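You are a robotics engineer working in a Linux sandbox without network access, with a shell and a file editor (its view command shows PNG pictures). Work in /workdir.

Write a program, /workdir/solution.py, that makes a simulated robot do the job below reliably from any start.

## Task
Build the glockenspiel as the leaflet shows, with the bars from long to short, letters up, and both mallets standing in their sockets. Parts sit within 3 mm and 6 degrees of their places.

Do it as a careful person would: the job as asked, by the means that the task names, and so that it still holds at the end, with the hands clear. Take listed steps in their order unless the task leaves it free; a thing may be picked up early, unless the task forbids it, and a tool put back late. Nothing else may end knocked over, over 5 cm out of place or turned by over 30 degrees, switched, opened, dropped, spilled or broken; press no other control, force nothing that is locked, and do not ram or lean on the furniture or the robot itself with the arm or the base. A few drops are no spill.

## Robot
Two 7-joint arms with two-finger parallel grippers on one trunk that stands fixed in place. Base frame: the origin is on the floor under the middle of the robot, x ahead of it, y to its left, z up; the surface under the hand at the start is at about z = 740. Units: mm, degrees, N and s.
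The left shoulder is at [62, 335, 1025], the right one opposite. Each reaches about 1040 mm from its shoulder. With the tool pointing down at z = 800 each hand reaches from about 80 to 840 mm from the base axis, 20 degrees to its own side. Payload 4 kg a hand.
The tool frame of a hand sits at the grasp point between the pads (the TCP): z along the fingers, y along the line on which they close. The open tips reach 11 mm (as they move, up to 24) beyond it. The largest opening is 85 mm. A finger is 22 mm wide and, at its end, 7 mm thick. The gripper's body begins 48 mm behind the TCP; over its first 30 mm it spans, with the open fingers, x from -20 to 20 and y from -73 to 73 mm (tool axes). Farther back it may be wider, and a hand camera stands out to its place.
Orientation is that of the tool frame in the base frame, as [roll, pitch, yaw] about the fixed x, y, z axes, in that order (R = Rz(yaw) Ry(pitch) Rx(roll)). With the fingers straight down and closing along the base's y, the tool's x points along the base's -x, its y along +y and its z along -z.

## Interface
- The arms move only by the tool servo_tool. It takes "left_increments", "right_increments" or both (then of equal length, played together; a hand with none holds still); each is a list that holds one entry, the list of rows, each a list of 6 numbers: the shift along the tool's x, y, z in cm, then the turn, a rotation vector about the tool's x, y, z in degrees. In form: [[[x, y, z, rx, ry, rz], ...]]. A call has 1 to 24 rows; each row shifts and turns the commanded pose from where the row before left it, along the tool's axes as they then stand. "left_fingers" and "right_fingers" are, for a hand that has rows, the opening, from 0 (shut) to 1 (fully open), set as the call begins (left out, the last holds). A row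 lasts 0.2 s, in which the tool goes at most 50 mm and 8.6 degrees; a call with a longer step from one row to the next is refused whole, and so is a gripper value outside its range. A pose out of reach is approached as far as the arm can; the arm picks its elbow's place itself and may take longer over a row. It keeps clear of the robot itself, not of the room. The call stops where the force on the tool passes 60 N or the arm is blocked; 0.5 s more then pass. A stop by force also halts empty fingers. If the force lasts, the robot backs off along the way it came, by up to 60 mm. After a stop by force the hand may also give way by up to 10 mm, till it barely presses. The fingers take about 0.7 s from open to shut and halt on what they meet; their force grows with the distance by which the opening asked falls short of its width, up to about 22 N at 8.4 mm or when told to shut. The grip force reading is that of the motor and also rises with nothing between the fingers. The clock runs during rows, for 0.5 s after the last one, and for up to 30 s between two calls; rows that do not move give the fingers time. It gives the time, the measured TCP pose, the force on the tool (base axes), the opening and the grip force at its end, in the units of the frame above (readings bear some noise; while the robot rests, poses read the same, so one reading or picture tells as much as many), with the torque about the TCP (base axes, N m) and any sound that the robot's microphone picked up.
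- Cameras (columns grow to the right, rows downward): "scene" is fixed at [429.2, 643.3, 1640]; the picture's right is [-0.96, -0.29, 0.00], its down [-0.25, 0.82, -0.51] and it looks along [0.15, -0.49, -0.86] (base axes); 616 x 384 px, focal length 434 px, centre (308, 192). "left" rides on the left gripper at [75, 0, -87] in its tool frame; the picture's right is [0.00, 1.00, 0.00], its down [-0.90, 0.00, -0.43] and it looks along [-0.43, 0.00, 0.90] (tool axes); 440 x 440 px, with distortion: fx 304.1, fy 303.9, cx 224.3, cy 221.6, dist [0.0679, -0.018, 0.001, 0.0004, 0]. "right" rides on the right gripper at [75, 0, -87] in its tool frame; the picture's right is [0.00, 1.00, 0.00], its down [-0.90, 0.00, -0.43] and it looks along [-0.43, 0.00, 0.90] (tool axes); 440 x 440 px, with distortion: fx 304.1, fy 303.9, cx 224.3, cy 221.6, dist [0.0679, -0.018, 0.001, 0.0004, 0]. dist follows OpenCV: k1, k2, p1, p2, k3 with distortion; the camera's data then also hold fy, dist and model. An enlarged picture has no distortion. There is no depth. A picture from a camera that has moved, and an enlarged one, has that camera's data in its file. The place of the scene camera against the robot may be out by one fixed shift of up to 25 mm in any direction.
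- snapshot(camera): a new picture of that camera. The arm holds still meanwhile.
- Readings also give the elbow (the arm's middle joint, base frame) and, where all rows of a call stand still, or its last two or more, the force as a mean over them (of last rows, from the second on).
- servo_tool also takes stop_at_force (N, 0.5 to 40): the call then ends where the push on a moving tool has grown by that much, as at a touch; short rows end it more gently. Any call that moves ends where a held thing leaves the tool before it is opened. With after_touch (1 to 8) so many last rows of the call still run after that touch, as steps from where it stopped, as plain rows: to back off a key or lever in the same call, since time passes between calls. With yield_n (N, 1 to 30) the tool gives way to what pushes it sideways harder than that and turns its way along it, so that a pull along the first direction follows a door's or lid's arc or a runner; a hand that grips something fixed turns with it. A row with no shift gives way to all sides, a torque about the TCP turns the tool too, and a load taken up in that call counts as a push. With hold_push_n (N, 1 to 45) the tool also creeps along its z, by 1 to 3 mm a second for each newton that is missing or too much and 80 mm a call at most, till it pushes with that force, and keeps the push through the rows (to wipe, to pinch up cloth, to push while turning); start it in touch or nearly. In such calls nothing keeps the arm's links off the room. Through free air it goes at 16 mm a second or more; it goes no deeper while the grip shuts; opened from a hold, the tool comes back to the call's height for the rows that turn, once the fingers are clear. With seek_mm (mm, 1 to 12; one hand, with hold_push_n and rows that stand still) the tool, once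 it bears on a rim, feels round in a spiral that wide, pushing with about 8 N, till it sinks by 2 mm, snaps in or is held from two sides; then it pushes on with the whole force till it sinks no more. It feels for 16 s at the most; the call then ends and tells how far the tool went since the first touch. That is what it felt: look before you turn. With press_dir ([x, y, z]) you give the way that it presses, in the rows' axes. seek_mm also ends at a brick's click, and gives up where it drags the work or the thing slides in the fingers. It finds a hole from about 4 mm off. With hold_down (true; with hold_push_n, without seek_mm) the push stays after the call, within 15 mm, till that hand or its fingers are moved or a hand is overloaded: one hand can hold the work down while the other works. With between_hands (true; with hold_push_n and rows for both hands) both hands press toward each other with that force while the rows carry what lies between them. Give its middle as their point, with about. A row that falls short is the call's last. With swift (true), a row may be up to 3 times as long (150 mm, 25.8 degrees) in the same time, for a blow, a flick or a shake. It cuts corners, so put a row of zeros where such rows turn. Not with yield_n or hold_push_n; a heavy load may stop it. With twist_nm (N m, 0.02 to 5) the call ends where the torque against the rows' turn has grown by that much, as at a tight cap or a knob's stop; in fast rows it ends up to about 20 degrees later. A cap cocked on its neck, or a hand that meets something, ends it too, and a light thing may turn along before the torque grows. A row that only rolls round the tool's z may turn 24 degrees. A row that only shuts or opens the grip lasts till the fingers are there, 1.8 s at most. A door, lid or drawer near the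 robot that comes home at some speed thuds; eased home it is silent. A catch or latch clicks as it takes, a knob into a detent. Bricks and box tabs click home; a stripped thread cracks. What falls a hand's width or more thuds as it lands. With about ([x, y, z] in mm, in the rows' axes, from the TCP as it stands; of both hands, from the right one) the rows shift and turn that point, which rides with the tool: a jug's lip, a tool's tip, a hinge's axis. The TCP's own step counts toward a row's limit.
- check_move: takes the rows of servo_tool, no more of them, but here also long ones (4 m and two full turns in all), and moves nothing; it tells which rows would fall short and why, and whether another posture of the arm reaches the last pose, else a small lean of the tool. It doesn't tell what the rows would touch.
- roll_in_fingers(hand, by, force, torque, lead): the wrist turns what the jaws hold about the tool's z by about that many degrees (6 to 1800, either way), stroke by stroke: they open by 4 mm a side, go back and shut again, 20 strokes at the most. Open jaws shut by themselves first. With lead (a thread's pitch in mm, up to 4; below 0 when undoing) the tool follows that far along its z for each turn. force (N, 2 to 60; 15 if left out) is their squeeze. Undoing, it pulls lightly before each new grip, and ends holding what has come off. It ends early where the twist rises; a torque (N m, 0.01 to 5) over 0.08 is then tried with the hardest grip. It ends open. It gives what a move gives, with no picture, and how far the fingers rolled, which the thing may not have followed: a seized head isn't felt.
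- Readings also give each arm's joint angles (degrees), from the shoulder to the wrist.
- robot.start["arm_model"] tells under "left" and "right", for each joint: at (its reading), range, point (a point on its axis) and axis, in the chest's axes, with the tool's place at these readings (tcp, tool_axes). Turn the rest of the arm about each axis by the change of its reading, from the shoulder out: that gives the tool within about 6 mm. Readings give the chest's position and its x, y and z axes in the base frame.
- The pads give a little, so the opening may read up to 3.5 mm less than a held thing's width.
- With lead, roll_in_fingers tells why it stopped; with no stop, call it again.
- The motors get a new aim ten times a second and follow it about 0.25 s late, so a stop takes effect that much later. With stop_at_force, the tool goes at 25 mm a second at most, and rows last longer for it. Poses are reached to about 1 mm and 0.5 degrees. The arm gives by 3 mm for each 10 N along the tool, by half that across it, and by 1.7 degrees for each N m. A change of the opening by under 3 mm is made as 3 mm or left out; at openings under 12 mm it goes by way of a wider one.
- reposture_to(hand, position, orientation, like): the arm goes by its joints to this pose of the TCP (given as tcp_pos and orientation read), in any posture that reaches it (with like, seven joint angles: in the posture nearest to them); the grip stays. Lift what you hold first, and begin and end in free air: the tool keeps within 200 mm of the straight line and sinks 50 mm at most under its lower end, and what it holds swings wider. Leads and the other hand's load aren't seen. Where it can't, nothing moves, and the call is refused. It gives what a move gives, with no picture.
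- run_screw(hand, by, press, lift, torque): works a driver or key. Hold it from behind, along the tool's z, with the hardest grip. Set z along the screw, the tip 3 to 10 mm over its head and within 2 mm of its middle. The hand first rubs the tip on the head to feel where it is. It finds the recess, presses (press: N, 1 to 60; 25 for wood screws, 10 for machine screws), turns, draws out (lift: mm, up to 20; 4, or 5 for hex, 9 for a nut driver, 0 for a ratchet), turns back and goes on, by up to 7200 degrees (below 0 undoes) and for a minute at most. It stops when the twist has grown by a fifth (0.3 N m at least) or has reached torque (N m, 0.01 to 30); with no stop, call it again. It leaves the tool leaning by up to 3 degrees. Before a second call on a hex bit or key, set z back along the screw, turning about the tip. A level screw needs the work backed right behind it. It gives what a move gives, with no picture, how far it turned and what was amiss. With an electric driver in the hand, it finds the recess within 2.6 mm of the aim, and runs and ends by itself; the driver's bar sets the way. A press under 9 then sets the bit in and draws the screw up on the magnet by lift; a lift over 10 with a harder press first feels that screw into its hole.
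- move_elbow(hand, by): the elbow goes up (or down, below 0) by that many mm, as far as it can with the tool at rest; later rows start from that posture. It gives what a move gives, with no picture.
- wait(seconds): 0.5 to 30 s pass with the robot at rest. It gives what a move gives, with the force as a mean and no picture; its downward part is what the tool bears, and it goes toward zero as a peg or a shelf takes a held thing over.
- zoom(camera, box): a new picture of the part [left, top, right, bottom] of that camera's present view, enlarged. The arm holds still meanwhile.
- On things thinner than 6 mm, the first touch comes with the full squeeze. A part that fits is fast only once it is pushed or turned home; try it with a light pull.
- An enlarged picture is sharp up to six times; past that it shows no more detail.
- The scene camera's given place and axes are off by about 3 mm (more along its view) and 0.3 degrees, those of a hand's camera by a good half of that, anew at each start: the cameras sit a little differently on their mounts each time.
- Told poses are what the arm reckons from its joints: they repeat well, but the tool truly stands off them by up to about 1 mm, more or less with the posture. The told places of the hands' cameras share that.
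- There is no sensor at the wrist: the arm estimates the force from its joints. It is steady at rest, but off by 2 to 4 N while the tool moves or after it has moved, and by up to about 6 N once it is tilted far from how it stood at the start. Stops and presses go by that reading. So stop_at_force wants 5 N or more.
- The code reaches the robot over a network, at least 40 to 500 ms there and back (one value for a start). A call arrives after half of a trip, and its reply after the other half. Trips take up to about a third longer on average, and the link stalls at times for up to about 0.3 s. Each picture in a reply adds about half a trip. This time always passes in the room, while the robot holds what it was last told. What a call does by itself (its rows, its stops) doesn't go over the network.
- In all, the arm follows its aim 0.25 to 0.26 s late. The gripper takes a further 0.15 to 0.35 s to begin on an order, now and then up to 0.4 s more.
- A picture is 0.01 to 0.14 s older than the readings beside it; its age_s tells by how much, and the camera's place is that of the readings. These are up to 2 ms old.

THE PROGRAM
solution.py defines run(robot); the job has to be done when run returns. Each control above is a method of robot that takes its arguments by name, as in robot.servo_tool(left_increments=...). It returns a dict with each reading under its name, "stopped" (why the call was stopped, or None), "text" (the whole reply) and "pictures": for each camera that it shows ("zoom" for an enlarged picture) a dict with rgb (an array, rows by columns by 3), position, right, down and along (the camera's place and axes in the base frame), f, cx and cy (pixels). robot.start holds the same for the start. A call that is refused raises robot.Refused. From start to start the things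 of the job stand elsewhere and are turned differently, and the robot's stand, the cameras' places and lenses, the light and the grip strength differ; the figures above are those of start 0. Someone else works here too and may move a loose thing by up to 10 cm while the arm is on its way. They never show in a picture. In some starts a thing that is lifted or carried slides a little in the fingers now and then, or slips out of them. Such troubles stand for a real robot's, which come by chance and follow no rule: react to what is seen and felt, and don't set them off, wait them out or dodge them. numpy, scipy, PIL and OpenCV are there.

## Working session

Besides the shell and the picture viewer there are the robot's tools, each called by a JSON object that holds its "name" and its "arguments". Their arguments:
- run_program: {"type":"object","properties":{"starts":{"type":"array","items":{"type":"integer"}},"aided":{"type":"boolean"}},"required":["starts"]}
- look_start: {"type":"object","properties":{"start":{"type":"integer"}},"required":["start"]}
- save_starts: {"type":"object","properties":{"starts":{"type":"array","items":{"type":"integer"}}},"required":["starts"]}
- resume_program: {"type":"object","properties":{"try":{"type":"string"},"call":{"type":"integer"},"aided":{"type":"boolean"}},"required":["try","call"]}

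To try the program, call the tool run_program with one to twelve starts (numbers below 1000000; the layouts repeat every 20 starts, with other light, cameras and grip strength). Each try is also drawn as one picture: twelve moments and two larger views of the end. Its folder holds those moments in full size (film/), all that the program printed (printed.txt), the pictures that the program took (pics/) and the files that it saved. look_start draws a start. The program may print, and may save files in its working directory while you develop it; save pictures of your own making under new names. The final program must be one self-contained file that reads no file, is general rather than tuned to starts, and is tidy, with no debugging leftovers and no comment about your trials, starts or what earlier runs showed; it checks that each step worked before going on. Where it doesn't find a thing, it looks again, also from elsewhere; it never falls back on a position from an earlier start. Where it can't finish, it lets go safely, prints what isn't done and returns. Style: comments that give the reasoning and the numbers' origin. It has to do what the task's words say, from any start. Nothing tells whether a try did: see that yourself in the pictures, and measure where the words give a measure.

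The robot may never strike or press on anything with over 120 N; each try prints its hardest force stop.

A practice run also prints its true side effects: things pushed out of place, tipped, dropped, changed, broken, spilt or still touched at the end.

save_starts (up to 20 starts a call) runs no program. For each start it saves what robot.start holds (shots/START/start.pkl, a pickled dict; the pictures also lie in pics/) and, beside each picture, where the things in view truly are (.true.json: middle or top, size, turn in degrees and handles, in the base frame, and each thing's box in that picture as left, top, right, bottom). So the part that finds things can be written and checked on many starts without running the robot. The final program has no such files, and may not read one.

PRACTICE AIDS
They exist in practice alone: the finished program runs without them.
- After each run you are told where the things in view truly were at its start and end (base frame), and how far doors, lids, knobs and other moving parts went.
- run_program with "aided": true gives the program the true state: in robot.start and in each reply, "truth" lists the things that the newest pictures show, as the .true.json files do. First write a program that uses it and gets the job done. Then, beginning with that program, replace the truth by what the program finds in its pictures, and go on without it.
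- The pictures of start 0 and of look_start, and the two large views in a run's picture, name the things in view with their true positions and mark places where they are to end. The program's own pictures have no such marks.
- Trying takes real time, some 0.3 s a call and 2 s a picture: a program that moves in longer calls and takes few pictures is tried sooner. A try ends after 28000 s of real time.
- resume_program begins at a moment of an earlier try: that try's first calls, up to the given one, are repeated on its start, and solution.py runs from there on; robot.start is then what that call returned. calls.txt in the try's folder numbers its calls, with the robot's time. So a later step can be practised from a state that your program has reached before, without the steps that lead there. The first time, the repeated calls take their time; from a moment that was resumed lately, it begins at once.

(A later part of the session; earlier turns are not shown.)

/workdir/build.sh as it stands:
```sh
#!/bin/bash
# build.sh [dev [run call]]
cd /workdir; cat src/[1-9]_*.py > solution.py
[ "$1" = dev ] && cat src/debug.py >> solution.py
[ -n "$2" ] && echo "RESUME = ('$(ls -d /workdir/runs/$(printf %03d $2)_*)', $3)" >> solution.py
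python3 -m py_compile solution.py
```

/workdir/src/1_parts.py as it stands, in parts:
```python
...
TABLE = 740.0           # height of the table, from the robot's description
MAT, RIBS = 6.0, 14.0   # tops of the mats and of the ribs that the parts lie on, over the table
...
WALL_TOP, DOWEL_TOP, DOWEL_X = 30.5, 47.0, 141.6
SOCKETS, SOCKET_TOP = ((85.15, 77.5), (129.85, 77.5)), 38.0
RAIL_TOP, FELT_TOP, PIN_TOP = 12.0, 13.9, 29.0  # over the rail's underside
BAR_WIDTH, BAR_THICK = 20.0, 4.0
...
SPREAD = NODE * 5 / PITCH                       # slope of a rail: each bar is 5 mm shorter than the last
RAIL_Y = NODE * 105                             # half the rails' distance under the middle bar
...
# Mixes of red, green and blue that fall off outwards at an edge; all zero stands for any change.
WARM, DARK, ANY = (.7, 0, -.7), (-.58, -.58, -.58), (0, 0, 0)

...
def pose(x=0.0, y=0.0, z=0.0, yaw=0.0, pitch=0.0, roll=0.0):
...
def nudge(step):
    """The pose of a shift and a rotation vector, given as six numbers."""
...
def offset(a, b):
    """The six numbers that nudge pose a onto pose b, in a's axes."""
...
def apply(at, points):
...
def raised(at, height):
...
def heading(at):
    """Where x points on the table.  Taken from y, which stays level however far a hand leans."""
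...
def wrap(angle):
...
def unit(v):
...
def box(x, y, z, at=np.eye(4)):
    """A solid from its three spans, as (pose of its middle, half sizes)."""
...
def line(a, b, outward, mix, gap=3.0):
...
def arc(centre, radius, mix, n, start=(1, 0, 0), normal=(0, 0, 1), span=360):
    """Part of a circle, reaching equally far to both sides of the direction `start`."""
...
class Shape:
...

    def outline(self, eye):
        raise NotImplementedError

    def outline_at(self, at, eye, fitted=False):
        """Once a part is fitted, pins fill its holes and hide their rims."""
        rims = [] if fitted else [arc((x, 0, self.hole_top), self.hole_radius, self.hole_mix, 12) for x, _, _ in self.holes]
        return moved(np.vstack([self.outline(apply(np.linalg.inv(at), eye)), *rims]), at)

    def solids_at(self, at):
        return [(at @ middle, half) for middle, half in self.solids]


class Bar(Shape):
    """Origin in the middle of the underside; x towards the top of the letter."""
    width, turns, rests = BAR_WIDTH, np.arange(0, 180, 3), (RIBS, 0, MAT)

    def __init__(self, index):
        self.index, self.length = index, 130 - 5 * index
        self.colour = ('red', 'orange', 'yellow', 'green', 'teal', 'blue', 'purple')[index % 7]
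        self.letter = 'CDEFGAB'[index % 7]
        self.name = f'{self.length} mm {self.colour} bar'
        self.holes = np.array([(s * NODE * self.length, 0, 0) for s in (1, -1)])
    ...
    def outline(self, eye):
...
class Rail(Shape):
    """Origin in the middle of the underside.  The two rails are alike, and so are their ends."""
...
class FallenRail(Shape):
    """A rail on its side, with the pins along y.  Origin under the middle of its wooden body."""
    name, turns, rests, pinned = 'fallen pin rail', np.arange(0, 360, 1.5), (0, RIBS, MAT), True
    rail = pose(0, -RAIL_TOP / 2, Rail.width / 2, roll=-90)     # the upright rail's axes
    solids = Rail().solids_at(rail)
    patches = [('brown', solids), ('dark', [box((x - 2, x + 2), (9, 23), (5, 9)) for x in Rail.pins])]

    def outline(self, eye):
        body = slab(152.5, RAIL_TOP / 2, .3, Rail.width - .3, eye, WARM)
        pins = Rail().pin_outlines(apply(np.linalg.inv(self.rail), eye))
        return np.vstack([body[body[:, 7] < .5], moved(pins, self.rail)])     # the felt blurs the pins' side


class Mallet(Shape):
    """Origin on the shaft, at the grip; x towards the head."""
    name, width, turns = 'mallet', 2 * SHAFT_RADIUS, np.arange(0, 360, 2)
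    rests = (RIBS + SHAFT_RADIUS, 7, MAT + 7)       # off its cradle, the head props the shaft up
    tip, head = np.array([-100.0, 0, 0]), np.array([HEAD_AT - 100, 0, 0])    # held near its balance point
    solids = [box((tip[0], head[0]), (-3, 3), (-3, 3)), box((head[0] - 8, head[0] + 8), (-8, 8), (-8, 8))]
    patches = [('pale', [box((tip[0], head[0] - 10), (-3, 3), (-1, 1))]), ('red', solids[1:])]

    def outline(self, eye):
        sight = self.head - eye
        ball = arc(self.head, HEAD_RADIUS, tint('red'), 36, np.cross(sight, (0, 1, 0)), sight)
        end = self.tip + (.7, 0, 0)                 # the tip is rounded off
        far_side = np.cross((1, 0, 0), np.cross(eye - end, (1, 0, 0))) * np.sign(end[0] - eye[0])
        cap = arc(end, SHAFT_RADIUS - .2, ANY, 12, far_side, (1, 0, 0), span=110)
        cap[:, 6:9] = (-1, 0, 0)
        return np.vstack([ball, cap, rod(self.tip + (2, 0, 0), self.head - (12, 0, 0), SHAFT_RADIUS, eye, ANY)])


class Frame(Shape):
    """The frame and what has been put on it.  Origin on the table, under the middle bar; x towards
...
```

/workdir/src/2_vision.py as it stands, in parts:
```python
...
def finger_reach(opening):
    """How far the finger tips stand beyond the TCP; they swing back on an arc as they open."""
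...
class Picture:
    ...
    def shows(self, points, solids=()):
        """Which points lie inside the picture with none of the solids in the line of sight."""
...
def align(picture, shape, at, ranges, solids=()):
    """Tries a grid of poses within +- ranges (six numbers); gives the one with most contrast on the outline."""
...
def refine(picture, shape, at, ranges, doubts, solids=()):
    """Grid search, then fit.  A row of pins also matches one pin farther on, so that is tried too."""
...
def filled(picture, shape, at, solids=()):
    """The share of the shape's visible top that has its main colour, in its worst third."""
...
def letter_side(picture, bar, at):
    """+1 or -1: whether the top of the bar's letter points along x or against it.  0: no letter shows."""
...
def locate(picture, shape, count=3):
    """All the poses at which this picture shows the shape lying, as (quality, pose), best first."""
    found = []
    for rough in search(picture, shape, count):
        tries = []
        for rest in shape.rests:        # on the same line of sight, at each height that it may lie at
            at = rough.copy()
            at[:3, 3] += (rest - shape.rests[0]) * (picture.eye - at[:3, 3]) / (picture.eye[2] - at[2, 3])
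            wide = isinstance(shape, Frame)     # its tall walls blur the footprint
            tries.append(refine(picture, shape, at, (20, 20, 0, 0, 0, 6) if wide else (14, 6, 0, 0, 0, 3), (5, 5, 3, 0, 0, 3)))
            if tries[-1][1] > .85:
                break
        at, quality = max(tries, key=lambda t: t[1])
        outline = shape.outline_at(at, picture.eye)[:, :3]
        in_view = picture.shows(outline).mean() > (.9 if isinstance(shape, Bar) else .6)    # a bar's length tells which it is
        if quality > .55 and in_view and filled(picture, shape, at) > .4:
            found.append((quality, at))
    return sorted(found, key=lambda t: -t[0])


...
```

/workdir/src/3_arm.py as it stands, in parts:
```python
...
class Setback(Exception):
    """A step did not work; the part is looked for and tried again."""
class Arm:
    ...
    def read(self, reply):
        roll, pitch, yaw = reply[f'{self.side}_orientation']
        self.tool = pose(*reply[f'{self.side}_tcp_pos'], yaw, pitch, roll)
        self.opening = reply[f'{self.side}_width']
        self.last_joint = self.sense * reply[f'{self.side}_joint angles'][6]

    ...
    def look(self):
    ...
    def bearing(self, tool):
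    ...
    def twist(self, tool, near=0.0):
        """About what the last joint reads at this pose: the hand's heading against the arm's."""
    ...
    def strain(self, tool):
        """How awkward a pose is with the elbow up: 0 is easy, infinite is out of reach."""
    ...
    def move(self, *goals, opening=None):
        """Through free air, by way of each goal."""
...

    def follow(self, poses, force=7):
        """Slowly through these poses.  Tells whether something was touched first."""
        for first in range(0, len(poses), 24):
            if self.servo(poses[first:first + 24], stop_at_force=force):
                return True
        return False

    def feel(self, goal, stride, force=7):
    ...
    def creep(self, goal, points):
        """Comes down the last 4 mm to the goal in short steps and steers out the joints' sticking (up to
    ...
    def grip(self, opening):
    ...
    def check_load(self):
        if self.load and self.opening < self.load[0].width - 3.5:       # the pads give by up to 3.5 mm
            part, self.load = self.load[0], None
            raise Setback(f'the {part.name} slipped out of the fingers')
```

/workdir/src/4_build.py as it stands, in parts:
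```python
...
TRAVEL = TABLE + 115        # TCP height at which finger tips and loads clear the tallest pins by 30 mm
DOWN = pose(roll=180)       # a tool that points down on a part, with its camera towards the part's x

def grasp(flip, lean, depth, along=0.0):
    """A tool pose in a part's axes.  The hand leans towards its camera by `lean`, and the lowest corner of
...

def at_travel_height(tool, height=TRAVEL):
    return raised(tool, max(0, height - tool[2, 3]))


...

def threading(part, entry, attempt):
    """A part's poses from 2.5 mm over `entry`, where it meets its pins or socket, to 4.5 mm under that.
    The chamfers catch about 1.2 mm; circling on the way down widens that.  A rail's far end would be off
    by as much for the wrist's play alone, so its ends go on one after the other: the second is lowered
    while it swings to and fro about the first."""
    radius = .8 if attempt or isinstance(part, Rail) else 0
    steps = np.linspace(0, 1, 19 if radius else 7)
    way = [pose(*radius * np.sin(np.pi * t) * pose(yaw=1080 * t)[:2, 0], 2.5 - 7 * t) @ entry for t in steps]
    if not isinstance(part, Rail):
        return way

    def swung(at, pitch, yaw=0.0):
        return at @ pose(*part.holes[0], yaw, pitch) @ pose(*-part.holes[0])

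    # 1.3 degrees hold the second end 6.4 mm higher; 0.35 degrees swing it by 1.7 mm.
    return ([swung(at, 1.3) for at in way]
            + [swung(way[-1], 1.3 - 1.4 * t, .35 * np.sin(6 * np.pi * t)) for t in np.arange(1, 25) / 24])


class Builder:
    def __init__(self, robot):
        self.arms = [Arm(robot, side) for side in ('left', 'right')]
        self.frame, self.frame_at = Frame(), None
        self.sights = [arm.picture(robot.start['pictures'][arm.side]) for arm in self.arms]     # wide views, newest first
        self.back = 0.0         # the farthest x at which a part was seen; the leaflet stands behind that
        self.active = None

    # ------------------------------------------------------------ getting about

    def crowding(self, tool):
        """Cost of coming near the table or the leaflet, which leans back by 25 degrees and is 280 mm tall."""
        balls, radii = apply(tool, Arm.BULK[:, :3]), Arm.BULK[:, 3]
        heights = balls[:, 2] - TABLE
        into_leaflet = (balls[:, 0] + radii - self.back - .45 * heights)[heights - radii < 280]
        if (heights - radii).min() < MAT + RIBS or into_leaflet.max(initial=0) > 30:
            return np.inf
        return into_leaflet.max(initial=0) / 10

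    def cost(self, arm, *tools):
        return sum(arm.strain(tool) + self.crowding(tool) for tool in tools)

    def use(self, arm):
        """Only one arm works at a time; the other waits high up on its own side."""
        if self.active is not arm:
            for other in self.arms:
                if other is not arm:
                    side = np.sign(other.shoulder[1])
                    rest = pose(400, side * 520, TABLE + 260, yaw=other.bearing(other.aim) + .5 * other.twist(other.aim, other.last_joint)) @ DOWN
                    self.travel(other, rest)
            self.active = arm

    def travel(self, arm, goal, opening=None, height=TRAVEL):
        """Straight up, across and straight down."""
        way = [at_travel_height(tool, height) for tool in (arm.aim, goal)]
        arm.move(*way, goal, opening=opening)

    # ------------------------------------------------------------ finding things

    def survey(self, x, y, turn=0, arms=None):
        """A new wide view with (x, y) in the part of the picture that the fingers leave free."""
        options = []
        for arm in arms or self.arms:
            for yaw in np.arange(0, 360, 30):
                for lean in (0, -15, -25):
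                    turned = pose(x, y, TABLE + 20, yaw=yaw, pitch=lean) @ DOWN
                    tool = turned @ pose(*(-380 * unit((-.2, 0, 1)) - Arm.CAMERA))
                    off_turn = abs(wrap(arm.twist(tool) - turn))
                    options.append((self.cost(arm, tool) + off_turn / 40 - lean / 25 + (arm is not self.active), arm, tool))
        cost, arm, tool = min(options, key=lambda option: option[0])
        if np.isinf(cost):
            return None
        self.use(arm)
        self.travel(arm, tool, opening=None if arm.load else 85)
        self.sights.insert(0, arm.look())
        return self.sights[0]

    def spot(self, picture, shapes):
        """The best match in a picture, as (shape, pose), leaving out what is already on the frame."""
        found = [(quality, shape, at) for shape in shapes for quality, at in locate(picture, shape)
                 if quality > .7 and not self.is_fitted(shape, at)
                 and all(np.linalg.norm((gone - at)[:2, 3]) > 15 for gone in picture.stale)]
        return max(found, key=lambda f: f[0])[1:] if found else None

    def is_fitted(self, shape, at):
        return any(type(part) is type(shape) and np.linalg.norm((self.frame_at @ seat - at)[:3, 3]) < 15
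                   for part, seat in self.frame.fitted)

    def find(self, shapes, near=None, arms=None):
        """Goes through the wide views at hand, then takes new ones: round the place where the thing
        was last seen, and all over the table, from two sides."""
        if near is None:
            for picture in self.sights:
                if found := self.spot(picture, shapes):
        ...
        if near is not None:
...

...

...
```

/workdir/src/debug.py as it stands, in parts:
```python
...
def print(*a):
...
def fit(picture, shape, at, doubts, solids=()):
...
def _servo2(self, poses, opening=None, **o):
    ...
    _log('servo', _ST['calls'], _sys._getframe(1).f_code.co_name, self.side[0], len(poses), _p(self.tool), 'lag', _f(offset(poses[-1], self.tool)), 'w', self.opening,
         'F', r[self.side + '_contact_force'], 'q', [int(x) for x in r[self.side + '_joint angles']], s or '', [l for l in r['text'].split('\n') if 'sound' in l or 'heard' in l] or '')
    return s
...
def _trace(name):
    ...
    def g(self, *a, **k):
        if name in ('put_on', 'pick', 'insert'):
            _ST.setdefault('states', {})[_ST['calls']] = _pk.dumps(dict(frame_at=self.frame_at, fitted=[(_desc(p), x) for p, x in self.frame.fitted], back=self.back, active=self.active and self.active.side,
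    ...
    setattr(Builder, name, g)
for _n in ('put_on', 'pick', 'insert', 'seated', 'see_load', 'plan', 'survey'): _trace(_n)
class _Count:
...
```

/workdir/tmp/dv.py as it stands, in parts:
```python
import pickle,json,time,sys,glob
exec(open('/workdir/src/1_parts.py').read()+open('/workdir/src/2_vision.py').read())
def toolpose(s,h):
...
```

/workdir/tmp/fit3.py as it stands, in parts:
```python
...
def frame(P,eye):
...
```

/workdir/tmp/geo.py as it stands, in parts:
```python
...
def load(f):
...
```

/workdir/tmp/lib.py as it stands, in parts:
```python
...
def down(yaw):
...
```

View /workdir/tmp/a.png

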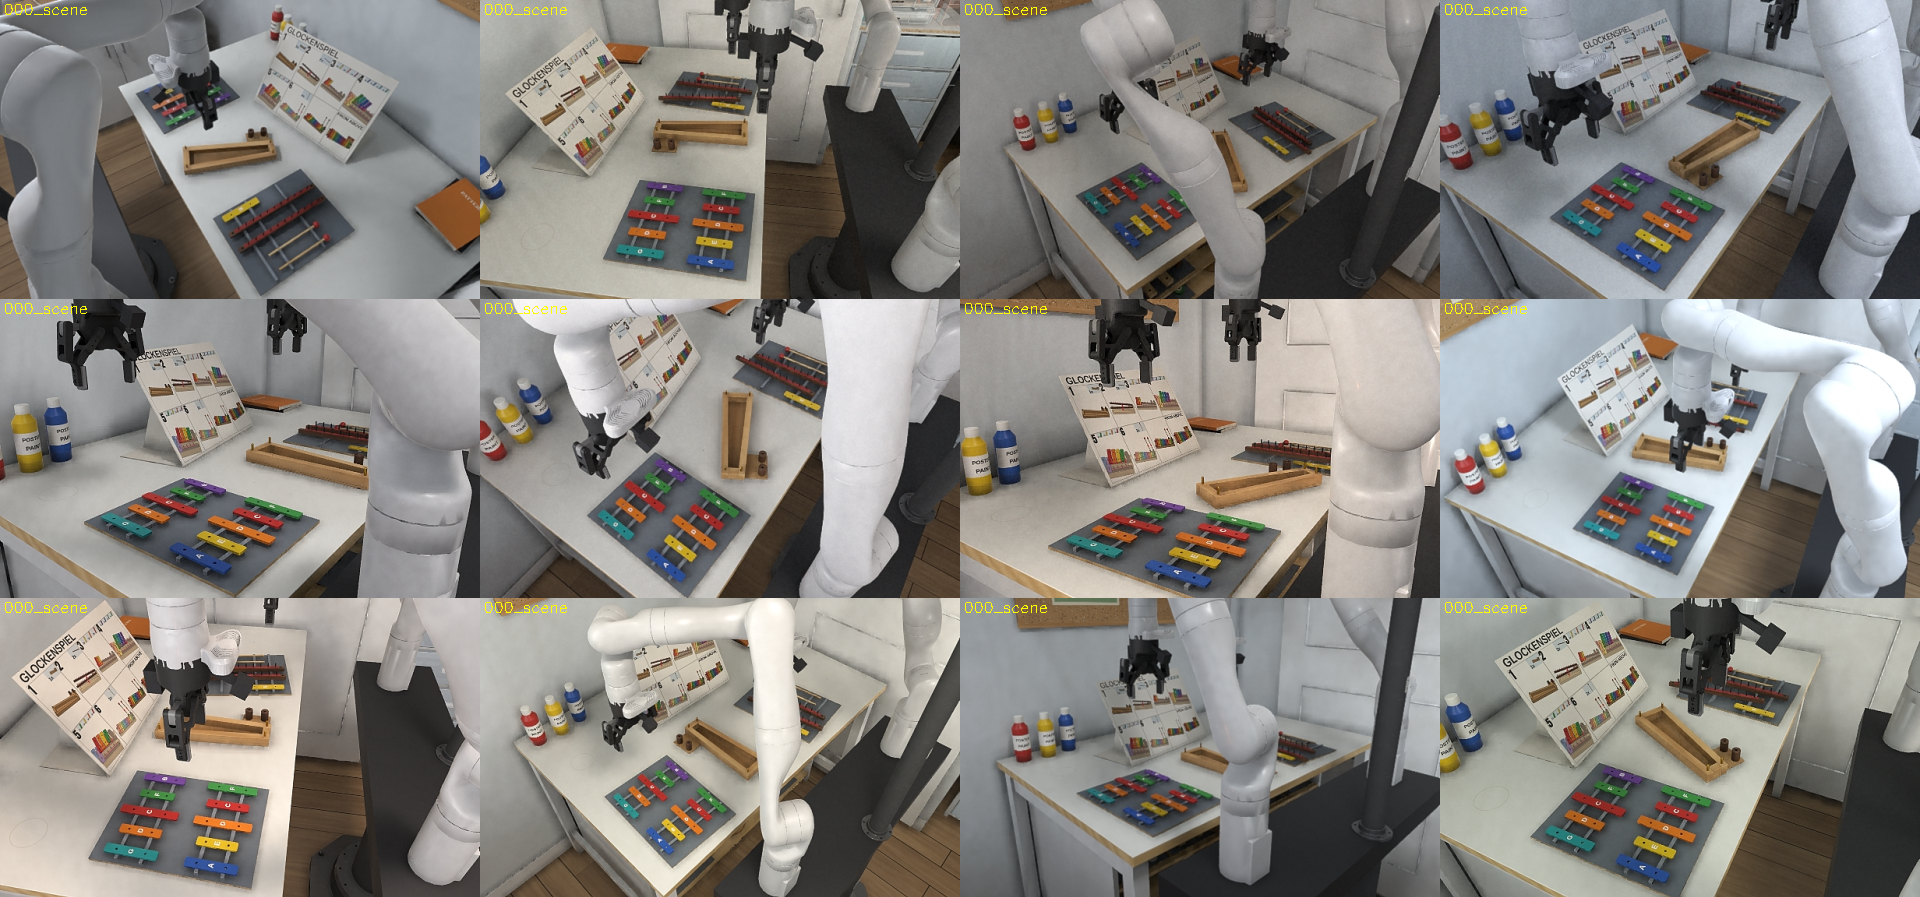

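```bash
cd /workdir
python3 - <<'E'
p='src/1_parts.py'; s=open(p).read()
s=s.replace('''    solids = [box((tip[0], head[0]), (-3, 3), (-3, 3)), box((head[0] - 8, head[0] + 8), (-8, 8), (-8, 8))]
    patches = [('pale', [box((tip[0], head[0] - 10), (-3, 3), (-1, 1))]), ('red', solids[1:])]
''','''    # The solids are inscribed in shaft and head, or they would hide the mallet's own outline.
    solids = [box((tip[0] + 4, head[0]), (-2, 2), (-2, 2)), box((head[0] - 5.4, head[0] + 5.4), (-5.4, 5.4), (-5.4, 5.4))]
    patches = [('pale', [box((tip[0], head[0] - 10), (-3, 3), (-1, 1))]),
               ('red', [box((head[0] - 8, head[0] + 8), (-8, 8), (-1, 1))])]
''')
a=s.index("    def outline(self, eye):\n        rows = []\n        for s, bare")
s=s[:a]+'''    def outline(self, eye):
        rows = []
        for s, bare in ((1, len(self.fitted) < 1), (-1, len(self.fitted) < 2)):
            for end, out, mix in ((152.7, 1, WARM), (133, -1, LIGHT)):
                y = RAIL_Y - SPREAD * s * end - 8
                rows.append(line((s * end, -y, WALL_TOP - .2), (s * end, y, WALL_TOP - .2), (s * out, 0, 0), mix, 1.5))
            # The sockets' plate blurs a wall's outer edge, and a rail covers its inner one.
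            for ends, y, out, mix in (((-151, 70 if s > 0 else 151), 10.7, 1, WARM), ((-131, 131), -7, -1, LIGHT))[:1 + bare]:
                a, b = ((x, s * (RAIL_Y - SPREAD * x + y), WALL_TOP - .2) for x in ends)
                rows.append(line(a, b, (0, s * out, 0), mix))
        for k, (x, y) in enumerate(SOCKETS):
            away = np.array([x - eye[0], y - eye[1], 0])
            rows.append(arc((x, y, SOCKET_TOP), 10.3, DARK, 18, away, span=190))
            if k >= sum(isinstance(part, Mallet) for part, _ in self.fitted):
                rows.append(arc((x, y, SOCKET_TOP - .5), 3.7, DARK, 12))
        # Bars and mallets have play, which would blur a close measurement.
        kinds = (Rail, Bar) if eye[2] > 300 else Rail
        return np.vstack(rows + [part.outline_at(at, eye, fitted=True) for part, at in self.fitted if isinstance(part, kinds)])


'''
s=s.replace("WARM, DARK, ANY = (.7, 0, -.7), (-.58, -.58, -.58), (0, 0, 0)","WARM, DARK, LIGHT, ANY = (.7, 0, -.7), (-.58, -.58, -.58), (.58, .58, .58), (0, 0, 0)")
s=s.replace("    name, turns, rests, pinned = 'fallen pin rail',","    width = 3.8         # it is taken by its middle pin\n    name, turns, rests, pinned = 'fallen pin rail',")
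open(p,'w').write(s)

p='src/2_vision.py'; s=open(p).read()
s=s.replace('''        outline = shape.outline_at(at, picture.eye)[:, :3]
        in_view = picture.shows(outline).mean() > (.9 if isinstance(shape, Bar) else .6)    # a bar's length tells which it is
        if quality > .55 and in_view and filled(picture, shape, at) > .4:
            found.append((quality, at))
''','''        if quality > .6 and filled(picture, shape, at) > .4:
            in_view = picture.shows(shape.outline_at(at, picture.eye)[:, :3]).mean()
            found.append((quality * (1 + in_view) / 2, at))     # what is partly hidden may be something else
''')
open(p,'w').write(s)

p='src/3_arm.py'; s=open(p).read()
s=s.replace('''        self.last_joint = self.sense *''','''        self.bent_back = reply[f'{self.side}_joint angles'][1] < 0     # in this posture the shoulder soon runs out of turn
        self.last_joint = self.sense *''')
s=s.replace('''    def follow(self, poses''','''    def reposture(self, goal):
        """By the joints to this pose, into the plain posture with the elbow up."""
        like = [self.sense * self.bearing(goal), 10, 0, 100, 0, 70, self.sense * self.twist(goal)]
        angles = Rotation.from_matrix(goal[:3, :3]).as_euler('xyz', degrees=True)
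        try:
            self.read(self.robot.reposture_to(hand=self.side, position=goal[:3, 3].tolist(), orientation=angles.tolist(),
                                              like=[float(angle) for angle in like]))
        except self.robot.Refused:
            return
        self.aim = self.tool

    def follow(self, poses''')
s=s.replace("if self.load and self.opening < self.load[0].width - 3.5:       # the pads give by up to 3.5 mm","if self.load and self.opening < self.load[0].width / 2:")
open(p,'w').write(s)

p='src/4_build.py'; s=open(p).read()
a=s.index("def threading("); b=s.index("class Builder:")
thread=s[a:b]
head=s[:s.index("def at_travel_height")]
s=head+'''def lifted(tool, height):
    return raised(tool, max(0, height - tool[2, 3]))


def forward(tool, distance):
    """The tool, shifted level towards its camera's side."""
    return pose(*distance * pose(yaw=heading(tool))[:3, 0]) @ tool


'''+thread+'''class Builder:
    def __init__(self, robot):
        self.arms = [Arm(robot, side) for side in ('left', 'right')]
        self.frame, self.frame_at = Frame(), None
        self.sights = [arm.picture(robot.start['pictures'][arm.side]) for arm in self.arms]     # wide views, newest first
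        self.back = 0.0         # the farthest x at which a part was seen; the leaflet stands behind that
        self.active = None      # the arm at work; the other one is parked
        self.origin = None      # where the held part lay

    # ------------------------------------------------------------ getting about

    def crowding(self, tool):
        """Cost of coming near the table or the leaflet, which leans back by 25 degrees and is 280 mm tall."""
        balls, radii = apply(tool, Arm.BULK[:, :3]), Arm.BULK[:, 3]
        heights = balls[:, 2] - TABLE
        into_leaflet = (balls[:, 0] + radii - self.back - .45 * heights)[heights - radii < 280].max(initial=0)
        if (heights - radii).min() < MAT + RIBS or into_leaflet > 30 or (np.abs(balls[:, 1]) + radii).max() > ROOM:
            return np.inf
        return into_leaflet / 10

    def cost(self, arm, *tools):
        return sum(arm.strain(tool) + self.crowding(tool) for tool in tools)

    def standing(self):
        return [self.frame_at @ at for part, at in self.frame.fitted if isinstance(part, Mallet)]

    def safe_height(self, arm):
        """TCP height at which finger tips and load clear what is on the frame."""
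        carries_mallet = arm.load is not None and isinstance(arm.load[0], Mallet)
        return TRAVEL + 125 * bool(self.standing()) + 85 * carries_mallet

    def travel(self, arm, goal, opening=None):
        """Straight up, across and straight down."""
        arm.move(*(lifted(tool, self.safe_height(arm)) for tool in (arm.aim, goal)), goal, opening=opening)

    def park(self, arm, afresh=False):
        """High up before its own shoulder.  An arm that does not get there smoothly takes a new posture."""
        rest = pose(300, np.sign(arm.shoulder[1]) * 400, TABLE + 300) @ DOWN
        if not arm.bent_back:
            try:
                self.travel(arm, pose(*rest[:3, 3], yaw=arm.bearing(rest) + np.clip(arm.last_joint, -60, 60)) @ DOWN)
            except Setback:
                afresh = True
        if afresh or arm.bent_back:
            arm.reposture(rest)

    def use(self, arm):
        """Only one arm works at a time."""
        if self.active not in (None, arm):
            self.park(self.active)
        self.active = arm

    # ------------------------------------------------------------ finding things

    def survey(self, x, y, turn=0):
        """A new wide view with (x, y) in the part of the picture that the fingers leave free."""
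        options = []
        for arm in [arm for arm in self.arms if arm.load] or self.arms:
            for yaw in np.arange(0, 360, 30):
                for lean in (0, -15, -25):
                    turned = pose(x, y, TABLE + 20, yaw=yaw, pitch=lean) @ DOWN
                    tool = turned @ pose(*(-380 * unit((-.2, 0, 1)) - Arm.CAMERA))
                    cost = self.cost(arm, tool) + abs(abs(wrap(yaw)) - turn) / 30 - lean / 25 + (arm is not self.active)
                    options.append((cost, arm, tool))
        cost, arm, tool = min(options, key=lambda option: option[0])
        if np.isinf(cost):
            return []
        self.use(arm)
        self.travel(arm, tool, opening=None if arm.load else 85)
        self.sights.insert(0, arm.look())
        return self.sights[:1]

    def spot(self, pictures, shapes):
        """The best match in these pictures, as (shape, pose), leaving out what is gone or on the frame."""
        best = .6, None
        for shape in shapes:
            for picture in pictures:
                for score, at in locate(picture, shape):
                    taken = [*picture.stale, *(self.frame_at @ seat for part, seat in self.frame.fitted if type(part) is type(shape))]
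                    if score > best[0] and all(np.linalg.norm((other - at)[:3, 3]) > 15 for other in taken):
                        turned = isinstance(shape, Bar) and letter_side(picture, shape, at) < 0
                        best = score, (shape, at @ pose(yaw=180 * turned))
                if best[0] > .8:
                    return best[1]
        return best[1]

    def find(self, shapes, near=None):
        """Goes through the wide views at hand, then takes new ones: round the place where the thing
        was last known to be, and all over the table, from two sides."""
        places = [(x, y) for y in (-300, 0, 330) for x in (480, 640, 330)]
        if near is None:
            if found := self.spot(self.sights, shapes):
                return found
            places.sort(key=lambda p: sum(picture.shows(np.array([(*p, TABLE)]))[0] for picture in self.sights))
            views = []
        else:
            places.sort(key=lambda p: np.linalg.norm(p - near[:2, 3]))
            views = [(*near[:2, 3], turn) for turn in (0, 90)]
        for view in views + [(*place, turn) for turn in (0, 90) for place in places]:
            if found := self.spot(self.survey(*view), shapes):
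                self.note_extent(*found)
                return found
        raise Setback(f'the {shapes[0].name} is not to be seen')

    def find_frame(self):
        _, self.frame_at = self.find([self.frame], self.frame_at)
        self.note_extent(self.frame, self.frame_at)

    def note_extent(self, shape, at):
        for middle, half in shape.solids_at(at):
            self.back = max(self.back, middle[0, 3] + np.abs(middle[0, :3]) @ half)

    def see_load(self, arm, picture):
        """Measures how the part sits in the fingers.  It may have slid or swivelled between the pads."""
        part, held = arm.load
        at, quality = fit(picture, part, align(picture, part, arm.tool @ held, (6, 3, 3, 0, 0, 0)), (3, 2, 2, .1, 2, 1))
        if quality < .75:
            wider = fit(picture, part, align(picture, part, arm.tool @ held, (12, 0, 6, 0, 14, 0)), (4, 2, 3, .1, 4, 1))
            at, quality = max((at, quality), wider, key=lambda found: found[1])
        if quality < .5:
            raise Setback(f'the {part.name} is not to be made out in the fingers')
        arm.load = part, np.linalg.inv(arm.tool) @ at
        return at

    def see_frame(self, arm, picture, others=()):
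        """Measures the frame in this picture.  Tells whether it still stands about where it stood."""
        solids = [*others, *(arm.load[0].solids_at(arm.tool @ arm.load[1]) if arm.load else ())]
        at, quality = refine(picture, self.frame, self.frame_at, (8, 8, 0, 0, 0, 1.5), (3, 3, 2, 0, 0, 1), solids)
        if quality > .6:
            self.frame_at = at
        return quality > .6

    # ------------------------------------------------------------ choosing a grasp

    def grasps(self, part, attempt):
        """The grasps that suit a part, each with a cost: a leaning hand reaches farther but holds less well."""
        if isinstance(part, Mallet):        # leaning towards the head, the hand still slopes down once it is upright
            return [(grasp(0, lean, 9.5), abs(lean - 25) / 10) for lean in (25, 15, 5)]
        if isinstance(part, FallenRail):    # round the middle pin, 2 mm clear of the felt and 1 mm of the table
            return [(pose(0, 8 + 2 + 11) @ grasp(90, lean, -1), abs(lean - 15) / 10) for lean in (25, 15, 5, -5)]
        leans = (0, -10, -20, -28, -35, 10, 20)
        if isinstance(part, Rail):          # the tips have to stay over the wall that the rail comes to lie on
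            along = (0, 25, -25)[attempt // 2 % 3]
            return [(grasp(flip, lean, -2, along), abs(lean) / 6 + (lean > 0)) for flip in (0, 180) for lean in leans]
        return [(grasp(flip, lean, 4.5), abs(lean) / 10 + (lean > 0)) for flip in (0, 180) for lean in leans]

    def goals(self, part, seat):
        """The poses in which a part fills its seat."""
        if isinstance(part, Mallet):
            return [self.frame_at @ seat @ pose(roll=turn) for turn in range(0, 360, 15)]
        return [self.frame_at @ seat @ pose(yaw=turn) for turn in ((0, 180) if isinstance(part, Rail) else (0,))]

    def hover(self, part, tool):
        """Where the hand, on its way to a grasp, sees the whole part."""
        if isinstance(part, Bar):
            return raised(tool, 65)
        if isinstance(part, Rail):
            return forward(raised(tool, 150), 30)
        upright = pose(*tool[:3, 3], yaw=heading(tool)) @ DOWN      # leaning towards its camera, it would look past it
        return forward(raised(upright, 100), 30) if isinstance(part, Mallet) else forward(raised(upright, 170), -40)

    def outlook(self, part, tool):
        """Where the hand, on its way to a seat, sees it past the fingers and the load."""
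        if isinstance(part, Mallet):
            return forward(raised(tool, 75), -110) @ pose(y=25)
        if isinstance(part, Rail):      # over the trough, with one end of the frame in view
            towards_middle = -(np.linalg.inv(self.frame_at) @ tool)[1, 3] * self.frame_at[:3, 1]
            return pose(*towards_middle) @ forward(raised(tool, 110), 50)
        return forward(raised(tool, 38), -30)

    def placing_cost(self, arm, part, tool):
        for other in self.standing():   # a mallet that already stands has to be ahead of the fingers or beside them
            if (other - tool)[:2, 3] @ unit(tool[:2, 2]) < 5:
                return np.inf
        return self.cost(arm, tool, self.outlook(part, tool))

    def plan(self, part, at, attempt, then):
        """The arm and the grasp that take the part from `at` most easily, as (cost, arm, grasp).
        then(arm, grasp) is the cost of what follows."""
        options = [(np.inf, None, None)]
        for arm in self.arms:
            for hold, cost in self.grasps(part, attempt):
                cost += self.cost(arm, at @ hold, self.hover(part, at @ hold)) + .5 * (arm is not self.active)
                if np.isfinite(cost):
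                    options.append((cost + then(arm, hold), arm, hold))
        best = min(options, key=lambda option: option[0])
        if np.isinf(best[0]):
            raise Setback(f'the {part.name} is out of reach')
        return best

    # ------------------------------------------------------------ taking a part

    def inspect(self, arm, part, at, hold):
        """Looks from just above whether the part still lies there, and exactly how."""
        self.use(arm)
        for sight in self.sights:
            sight.stale.append(at)
        self.travel(arm, self.hover(part, at @ hold), opening=part.width + (9 if isinstance(part, FallenRail) else 14))
        picture = arm.look()
        seen, quality = refine(picture, part, at, (9, 9, 0, 0, 0, 3), (4, 4, 4, 0, 0, 2))
        if quality < .7:
            raise Setback(f'the {part.name} no longer lies where it was seen')
        too_high = seen[2, 3] - TABLE - part.rests[0]
        if abs(too_high) < 3.5:     # at its usual rest its height is known, so the difference is the camera's
            arm.mount += arm.tool[:3, :3].T @ (0, 0, -too_high)
            seen = raised(seen, -too_high)
        if isinstance(part, Bar):
            side = letter_side(picture, part, seen)
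            if not side:
                raise Setback(f'the {part.name} lies on its face')
            seen = seen @ pose(yaw=90 - 90 * side)
        return seen

    def pick(self, arm, part, at, hold):
        goal = at @ hold
        arm.move(raised(goal, 32))
        if arm.feel(raised(goal, 10), 4) or arm.feel(goal, 1.5):
            if arm.tool[2, 3] - goal[2, 3] > 7:
                raise Setback(f'something is in the way of the fingers at the {part.name}')
            arm.move(raised(arm.aim, 1.5))      # the tips go out by a millimetre as they shut
        arm.grip(0)
        if abs(arm.opening - part.width) > 2.5:
            raise Setback(f'the fingers missed the {part.name}')
        # The flat pads have centred and squared the part.
        off = offset(np.eye(4), np.linalg.inv(arm.tool) @ at @ hold)
        arm.load, self.origin = (part, nudge(off * (1, 0, 1, 0, 1, 0)) @ np.linalg.inv(hold)), at
        arm.move(raised(arm.aim, 45))
        if not isinstance(part, FallenRail):
            self.see_load(arm, arm.look())
            sideways = arm.load[1][1, 3]        # what the camera sees off centre is its own error
            arm.mount[1] -= sideways
            arm.load = part, pose(y=-sideways) @ arm.load[1]

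    def put_down(self, arm, at):
        """Lays the held part down at this pose, by feel."""
        tool = at @ np.linalg.inv(arm.load[1])
        try:
            self.travel(arm, raised(tool, 12))
            arm.feel(raised(tool, -1.5), 1.2)
        finally:
            if arm.load and arm.tool[2, 3] - tool[2, 3] < 15:
                self.release(arm)

    def stand_up(self, rail, at, attempt):
        """Takes a fallen rail by a pin and turns it by 70 degrees; let go, it settles on its base."""
        edge = pose(0, -RAIL_TOP / 2)       # of its base, on the table
        tipped = at @ edge @ pose(roll=70) @ np.linalg.inv(edge)
        _, arm, hold = self.plan(rail, at, attempt, lambda arm, hold: self.cost(arm, tipped @ hold))
        seen = self.inspect(arm, rail, at, hold)
        self.pick(arm, rail, seen, hold)
        self.put_down(arm, seen @ np.linalg.inv(at) @ tipped)

    def fetch(self, part, seat, near, attempt):
        """Finds the part and takes it in a grasp that also suits its seat."""
        shape, at = self.find([part, FallenRail()] if isinstance(part, Rail) else [part], near)
        self.origin = at
        if shape is not part:
            self.stand_up(shape, at, attempt)
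            return

        def then(arm, hold):
            return min(self.placing_cost(arm, part, goal @ hold) for goal in self.goals(part, seat))

        for _ in range(2):      # the close look may show the letter the other way round
            _, arm, hold = self.plan(part, at, attempt, then)
            seen, at = at, self.inspect(arm, part, at, hold)
            if seen[:3, 0] @ at[:3, 0] > 0:
                self.pick(arm, part, at, hold)
                return

    # ------------------------------------------------------------ putting it on

    def exact_goal(self, arm, picture, part, goal):
        """A bar goes by the pins themselves, as each rail has a third of a millimetre of play on its dowels."""
        if not isinstance(part, Bar):
            return goal
        solids = [*part.solids_at(arm.tool @ arm.load[1]), *self.frame.solids_at(self.frame_at)]
        pins = []
        for rail, seat in self.frame.fitted[:2]:
            at, _ = fit(picture, rail, self.frame_at @ seat, (.3, .3, .05, 0, 0, .06), solids)
            pins.append(apply(at, (Rail.pins[part.index], 0, FELT_TOP)))
        x, y, _ = pins[0] - pins[1]
        return pose(*np.mean(pins, 0), yaw=np.degrees(np.arctan2(y, x)))

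    def insert(self, arm, part, seat, attempt):
        """Carries the part to its seat and threads it on.  Tells whether it went on; if not, it is still held."""
        costs = [self.placing_cost(arm, part, goal @ np.linalg.inv(arm.load[1])) for goal in self.goals(part, seat)]
        if np.isinf(min(costs)):
            raise Setback(f'the {part.name} cannot be put on as it is held')
        choice = int(np.argmin(costs))
        self.travel(arm, self.outlook(part, self.goals(part, seat)[choice] @ np.linalg.inv(arm.load[1])))
        picture = arm.look()
        self.see_load(arm, picture)
        if not self.see_frame(arm, picture):
            self.find_frame()
            return False
        goal = self.exact_goal(arm, picture, part, self.goals(part, seat)[choice])
        held = arm.load[1]
        hold = np.linalg.inv(held)
        # Heights over the seat: where the part meets its pins or socket, how far down it is sent, how far it has to get.
        if isinstance(part, Mallet):
            points, entry, end, needed = part.tip[None], SOCKET_DEPTH, -12, 12
        elif isinstance(part, Rail):        # a rail that is let go before it is down may jam aslant
            points, entry, end, needed = part.holes, DOWEL_TOP - WALL_TOP, -3.5, 3
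        else:       # the bars lie 4.5 mm apart, so the finger tips have to stay over the neighbour's top
            corners = apply(goal @ hold, [(x, 0, finger_reach(BAR_WIDTH)) for x in (-11, 11)])
            under = goal[2, 3] - corners[:, 2].min()
            points, entry = part.holes, PIN_TOP - FELT_TOP
            end, needed = under + BAR_THICK + .5 if part.index else .5, entry - 3
        way = [at @ hold for at in threading(part, raised(goal, entry), attempt)]
        arm.move(raised(way[0], 28), raised(way[0], 7))
        trim = arm.creep(way[0], apply(held, points[:1] if isinstance(part, Rail) else points))
        if not arm.follow([trim @ tool for tool in way[1:]], 9):
            arm.feel(trim @ raised(goal, end) @ hold, 1.2, 9)
        arm.check_load()
        error = apply(self.see_load(arm, arm.look()), points) - apply(goal, points)
        if (error[:, 2] < needed).all() and np.linalg.norm(error[:, :2], axis=1).max() < 3:
            return True
        arm.move(raised(arm.aim, 45))
        return False

    def release(self, arm):
        """Opens just enough and draws the fingers back along their own line."""
        part, arm.load = arm.load[0], None
        arm.grip(part.width + 10)
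        arm.move(arm.aim @ pose(z=-55 if isinstance(part, Mallet) else -25))

    def seated(self, arm, part, seat, view):
        """Looks from this pose whether the part lies on its seat."""
        arm.move(view, opening=60)
        picture = arm.look()
        if not self.see_frame(arm, picture, part.solids_at(self.frame_at @ seat)):
            return False
        wanted = self.frame_at @ seat
        at, quality = fit(picture, part, wanted, (2, 2, 2, 2, 2, 1), self.frame.solids_at(self.frame_at))
        points = [part.tip, part.head] if isinstance(part, Mallet) else part.holes
        return quality > .6 and np.linalg.norm(apply(at, points) - apply(wanted, points), axis=1).max() < 4.5

    def put_on(self, part, seat):
        """Tells whether the part got onto its seat."""
        near = None
        for attempt in range(8):
            try:
                self.fetch(part, seat, near, attempt)
                arm = self.active
                if arm.load:
                    if not any(self.insert(arm, part, seat, k) for k in range(4)):
                        raise Setback(f'the {part.name} does not go on')
                    view, self.origin = self.outlook(part, arm.aim), self.frame_at @ seat
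                    self.release(arm)
                    if self.seated(arm, part, seat, view) or self.seated(arm, part, seat, raised(view, 30) @ pose(y=20)):
                        self.frame.fitted.append((part, seat))
                        return True
                    raise Setback(f'the {part.name} does not sit right')
            except Setback as setback:
                print(setback)
                self.clear_up(setback)
            near = self.origin
        return False

    def clear_up(self, setback):
        """After a setback: lays back what is still held, and gets the hand up and out of the way."""
        arm = self.active
        try:
            if arm and arm.load:
                self.put_down(arm, self.origin)
            elif arm and arm.opening < 25:
                arm.grip(arm.opening + 10)
            if arm:
                arm.move(lifted(arm.aim, self.safe_height(arm)))
        except Setback as another:
            print(another)
            self.park(arm, afresh=True)

    def build(self):
        for arm in self.arms:
            self.park(arm)
        for picture in self.sights:
            for shape in (Rail(), Bar(0), Bar(4), Bar(6)):
                for _, at in locate(picture, shape, 2):
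                    self.note_extent(shape, at)
        self.find_frame()
        steps = ([(Rail(), seat) for seat in Rail.seats] + [(Bar(k), Bar(k).seat) for k in range(11)]
                 + [(Mallet(), pose(x, y, SOCKET_TOP - SOCKET_DEPTH - Mallet.tip[0], pitch=-90)) for x, y in SOCKETS])
        for part, seat in steps[len(self.frame.fitted):]:
            if not self.put_on(part, seat):
                break
        if self.active:
            self.park(self.active)
        left = [part.name for part, _ in steps[len(self.frame.fitted):]]
        print('Not put on: ' + ', '.join(left) if left else 'The glockenspiel is built.')


def run(robot):
    Builder(robot).build()
'''
s=s.replace("DOWN = pose(roll=180) ","ROOM = 640.0            # how far to either side the hands may go\nDOWN = pose(roll=180) ")
open(p,'w').write(s)
p='src/1_parts.py'; s=open(p).read()
s=s.replace("SOCKETS, SOCKET_TOP = ((85.15, 77.5), (129.85, 77.5)), 38.0","SOCKETS, SOCKET_TOP, SOCKET_DEPTH = ((85.15, 77.5), (129.85, 77.5)), 38.0, 28.0")
open(p,'w').write(s)
p='src/debug.py'; s=open(p).read()
s=s.replace("for _n in ('put_on', 'pick',","for _n in ('put_on', 'inspect', 'put_down', 'stand_up', 'park', 'pick',")
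s=s.replace("if name in ('put_on', 'pick', 'insert'):","if name in ('put_on', 'insert'):")
s=s.replace("""'q', [int(x) for x in r[self.side + '_joint angles']],""","""'q', [int(x) for x in r[self.side + '_joint angles']], 'ey', int(r[self.side + '_elbow'][1]),""")
open(p,'w').write(s)
E
./build.sh dev; cat > tmp/pl.py <<'E'
# offline: plan costs for all parts in all layouts
import pickle,json,sys
exec(open('/workdir/solution.py').read().split('# ================= dev')[0])
class R: pass
for i in map(int,sys.argv[1:]):
    r=R(); r.start=pickle.load(open(f'/workdir/shots/{i}/start.pkl','rb'));b=Builder(r)
    T=json.load(open(f'shots/{i}/pics/000_scene.true.json'))['things']
    get=lambda k:[t for t in T if k in t['name']]
    f=get('frame')[0];yaw=f['yaw_deg'] if 'yaw_deg' in f else f['turn']
    b.frame_at=pose(*f['centre'][:2],740,yaw=yaw)@pose(y=-22.6);b.note_extent(b.frame,b.frame_at)
    items=[(Rail(),pose(*t['centre'][:2],754,yaw=t.get('yaw_deg',t.get('turn'))),s) for t,s in zip(get('pin rail'),Rail.seats)]
    for k in range(11):
        t=[t for t in get('chime bar') if t['size'][1]==Bar(k).length][0];items.append((Bar(k),pose(*t['centre'][:2],754,yaw=t.get('yaw_deg',t.get('turn'))+90),Bar(k).seat))
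    for t,(x,y) in zip(get('wooden mallet'),SOCKETS): items.append((Mallet(),pose(*t['centre'][:2],757,yaw=t.get('yaw_deg',t.get('turn'))+90)@pose(12.8),pose(x,y,SOCKET_TOP-SOCKET_DEPTH+100,pitch=-90)))
    for p,at,s in items: b.note_extent(p,at)
    out=[]
    for p,at,s in items:
        try:
            c,arm,hold=b.plan(p,at,0,lambda arm,hold:min(b.placing_cost(arm,p,g@hold) for g in b.goals(p,s)));b.active=arm
            out.append('%s%.0f/%d'%(arm.side[0],c,round(np.degrees(np.arcsin(-hold[0,2]*np.sign(hold[0,0]))))))
            if isinstance(p,Mallet):
                g=min(b.goals(p,s),key=lambda g:b.placing_cost(arm,p,g@hold));out[-1]+='h%d'%heading(g@hold)
        except Setback: out.append('INF')
        b.frame.fitted.append((p,s))
    print(i,round(yaw),' '.join(out))
E
python3 -c "
import json;print(json.load(open('/workdir/shots/0/pics/000_scene.true.json'))['things'][0])"; python3 tmp/pl.py $(seq 0 19)
```

```text
{'name': 'glockenspiel frame', 'centre': [611.0, 57.0, 763.0], 'size': [306.0, 143.0, 47.0], 'yaw': -40.0, 'tilt': 0, 'foot_top_z': [740.0, 787.0], 'box': [259, 111, 311, 172]}Traceback (most recent call last):
  File "/workdir/tmp/pl.py", line 9, in <module>
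    f=get('frame')[0];yaw=f['yaw_deg'] if 'yaw_deg' in f else f['turn']
                                                              ~^^^^^^^^
KeyError: 'turn'
```

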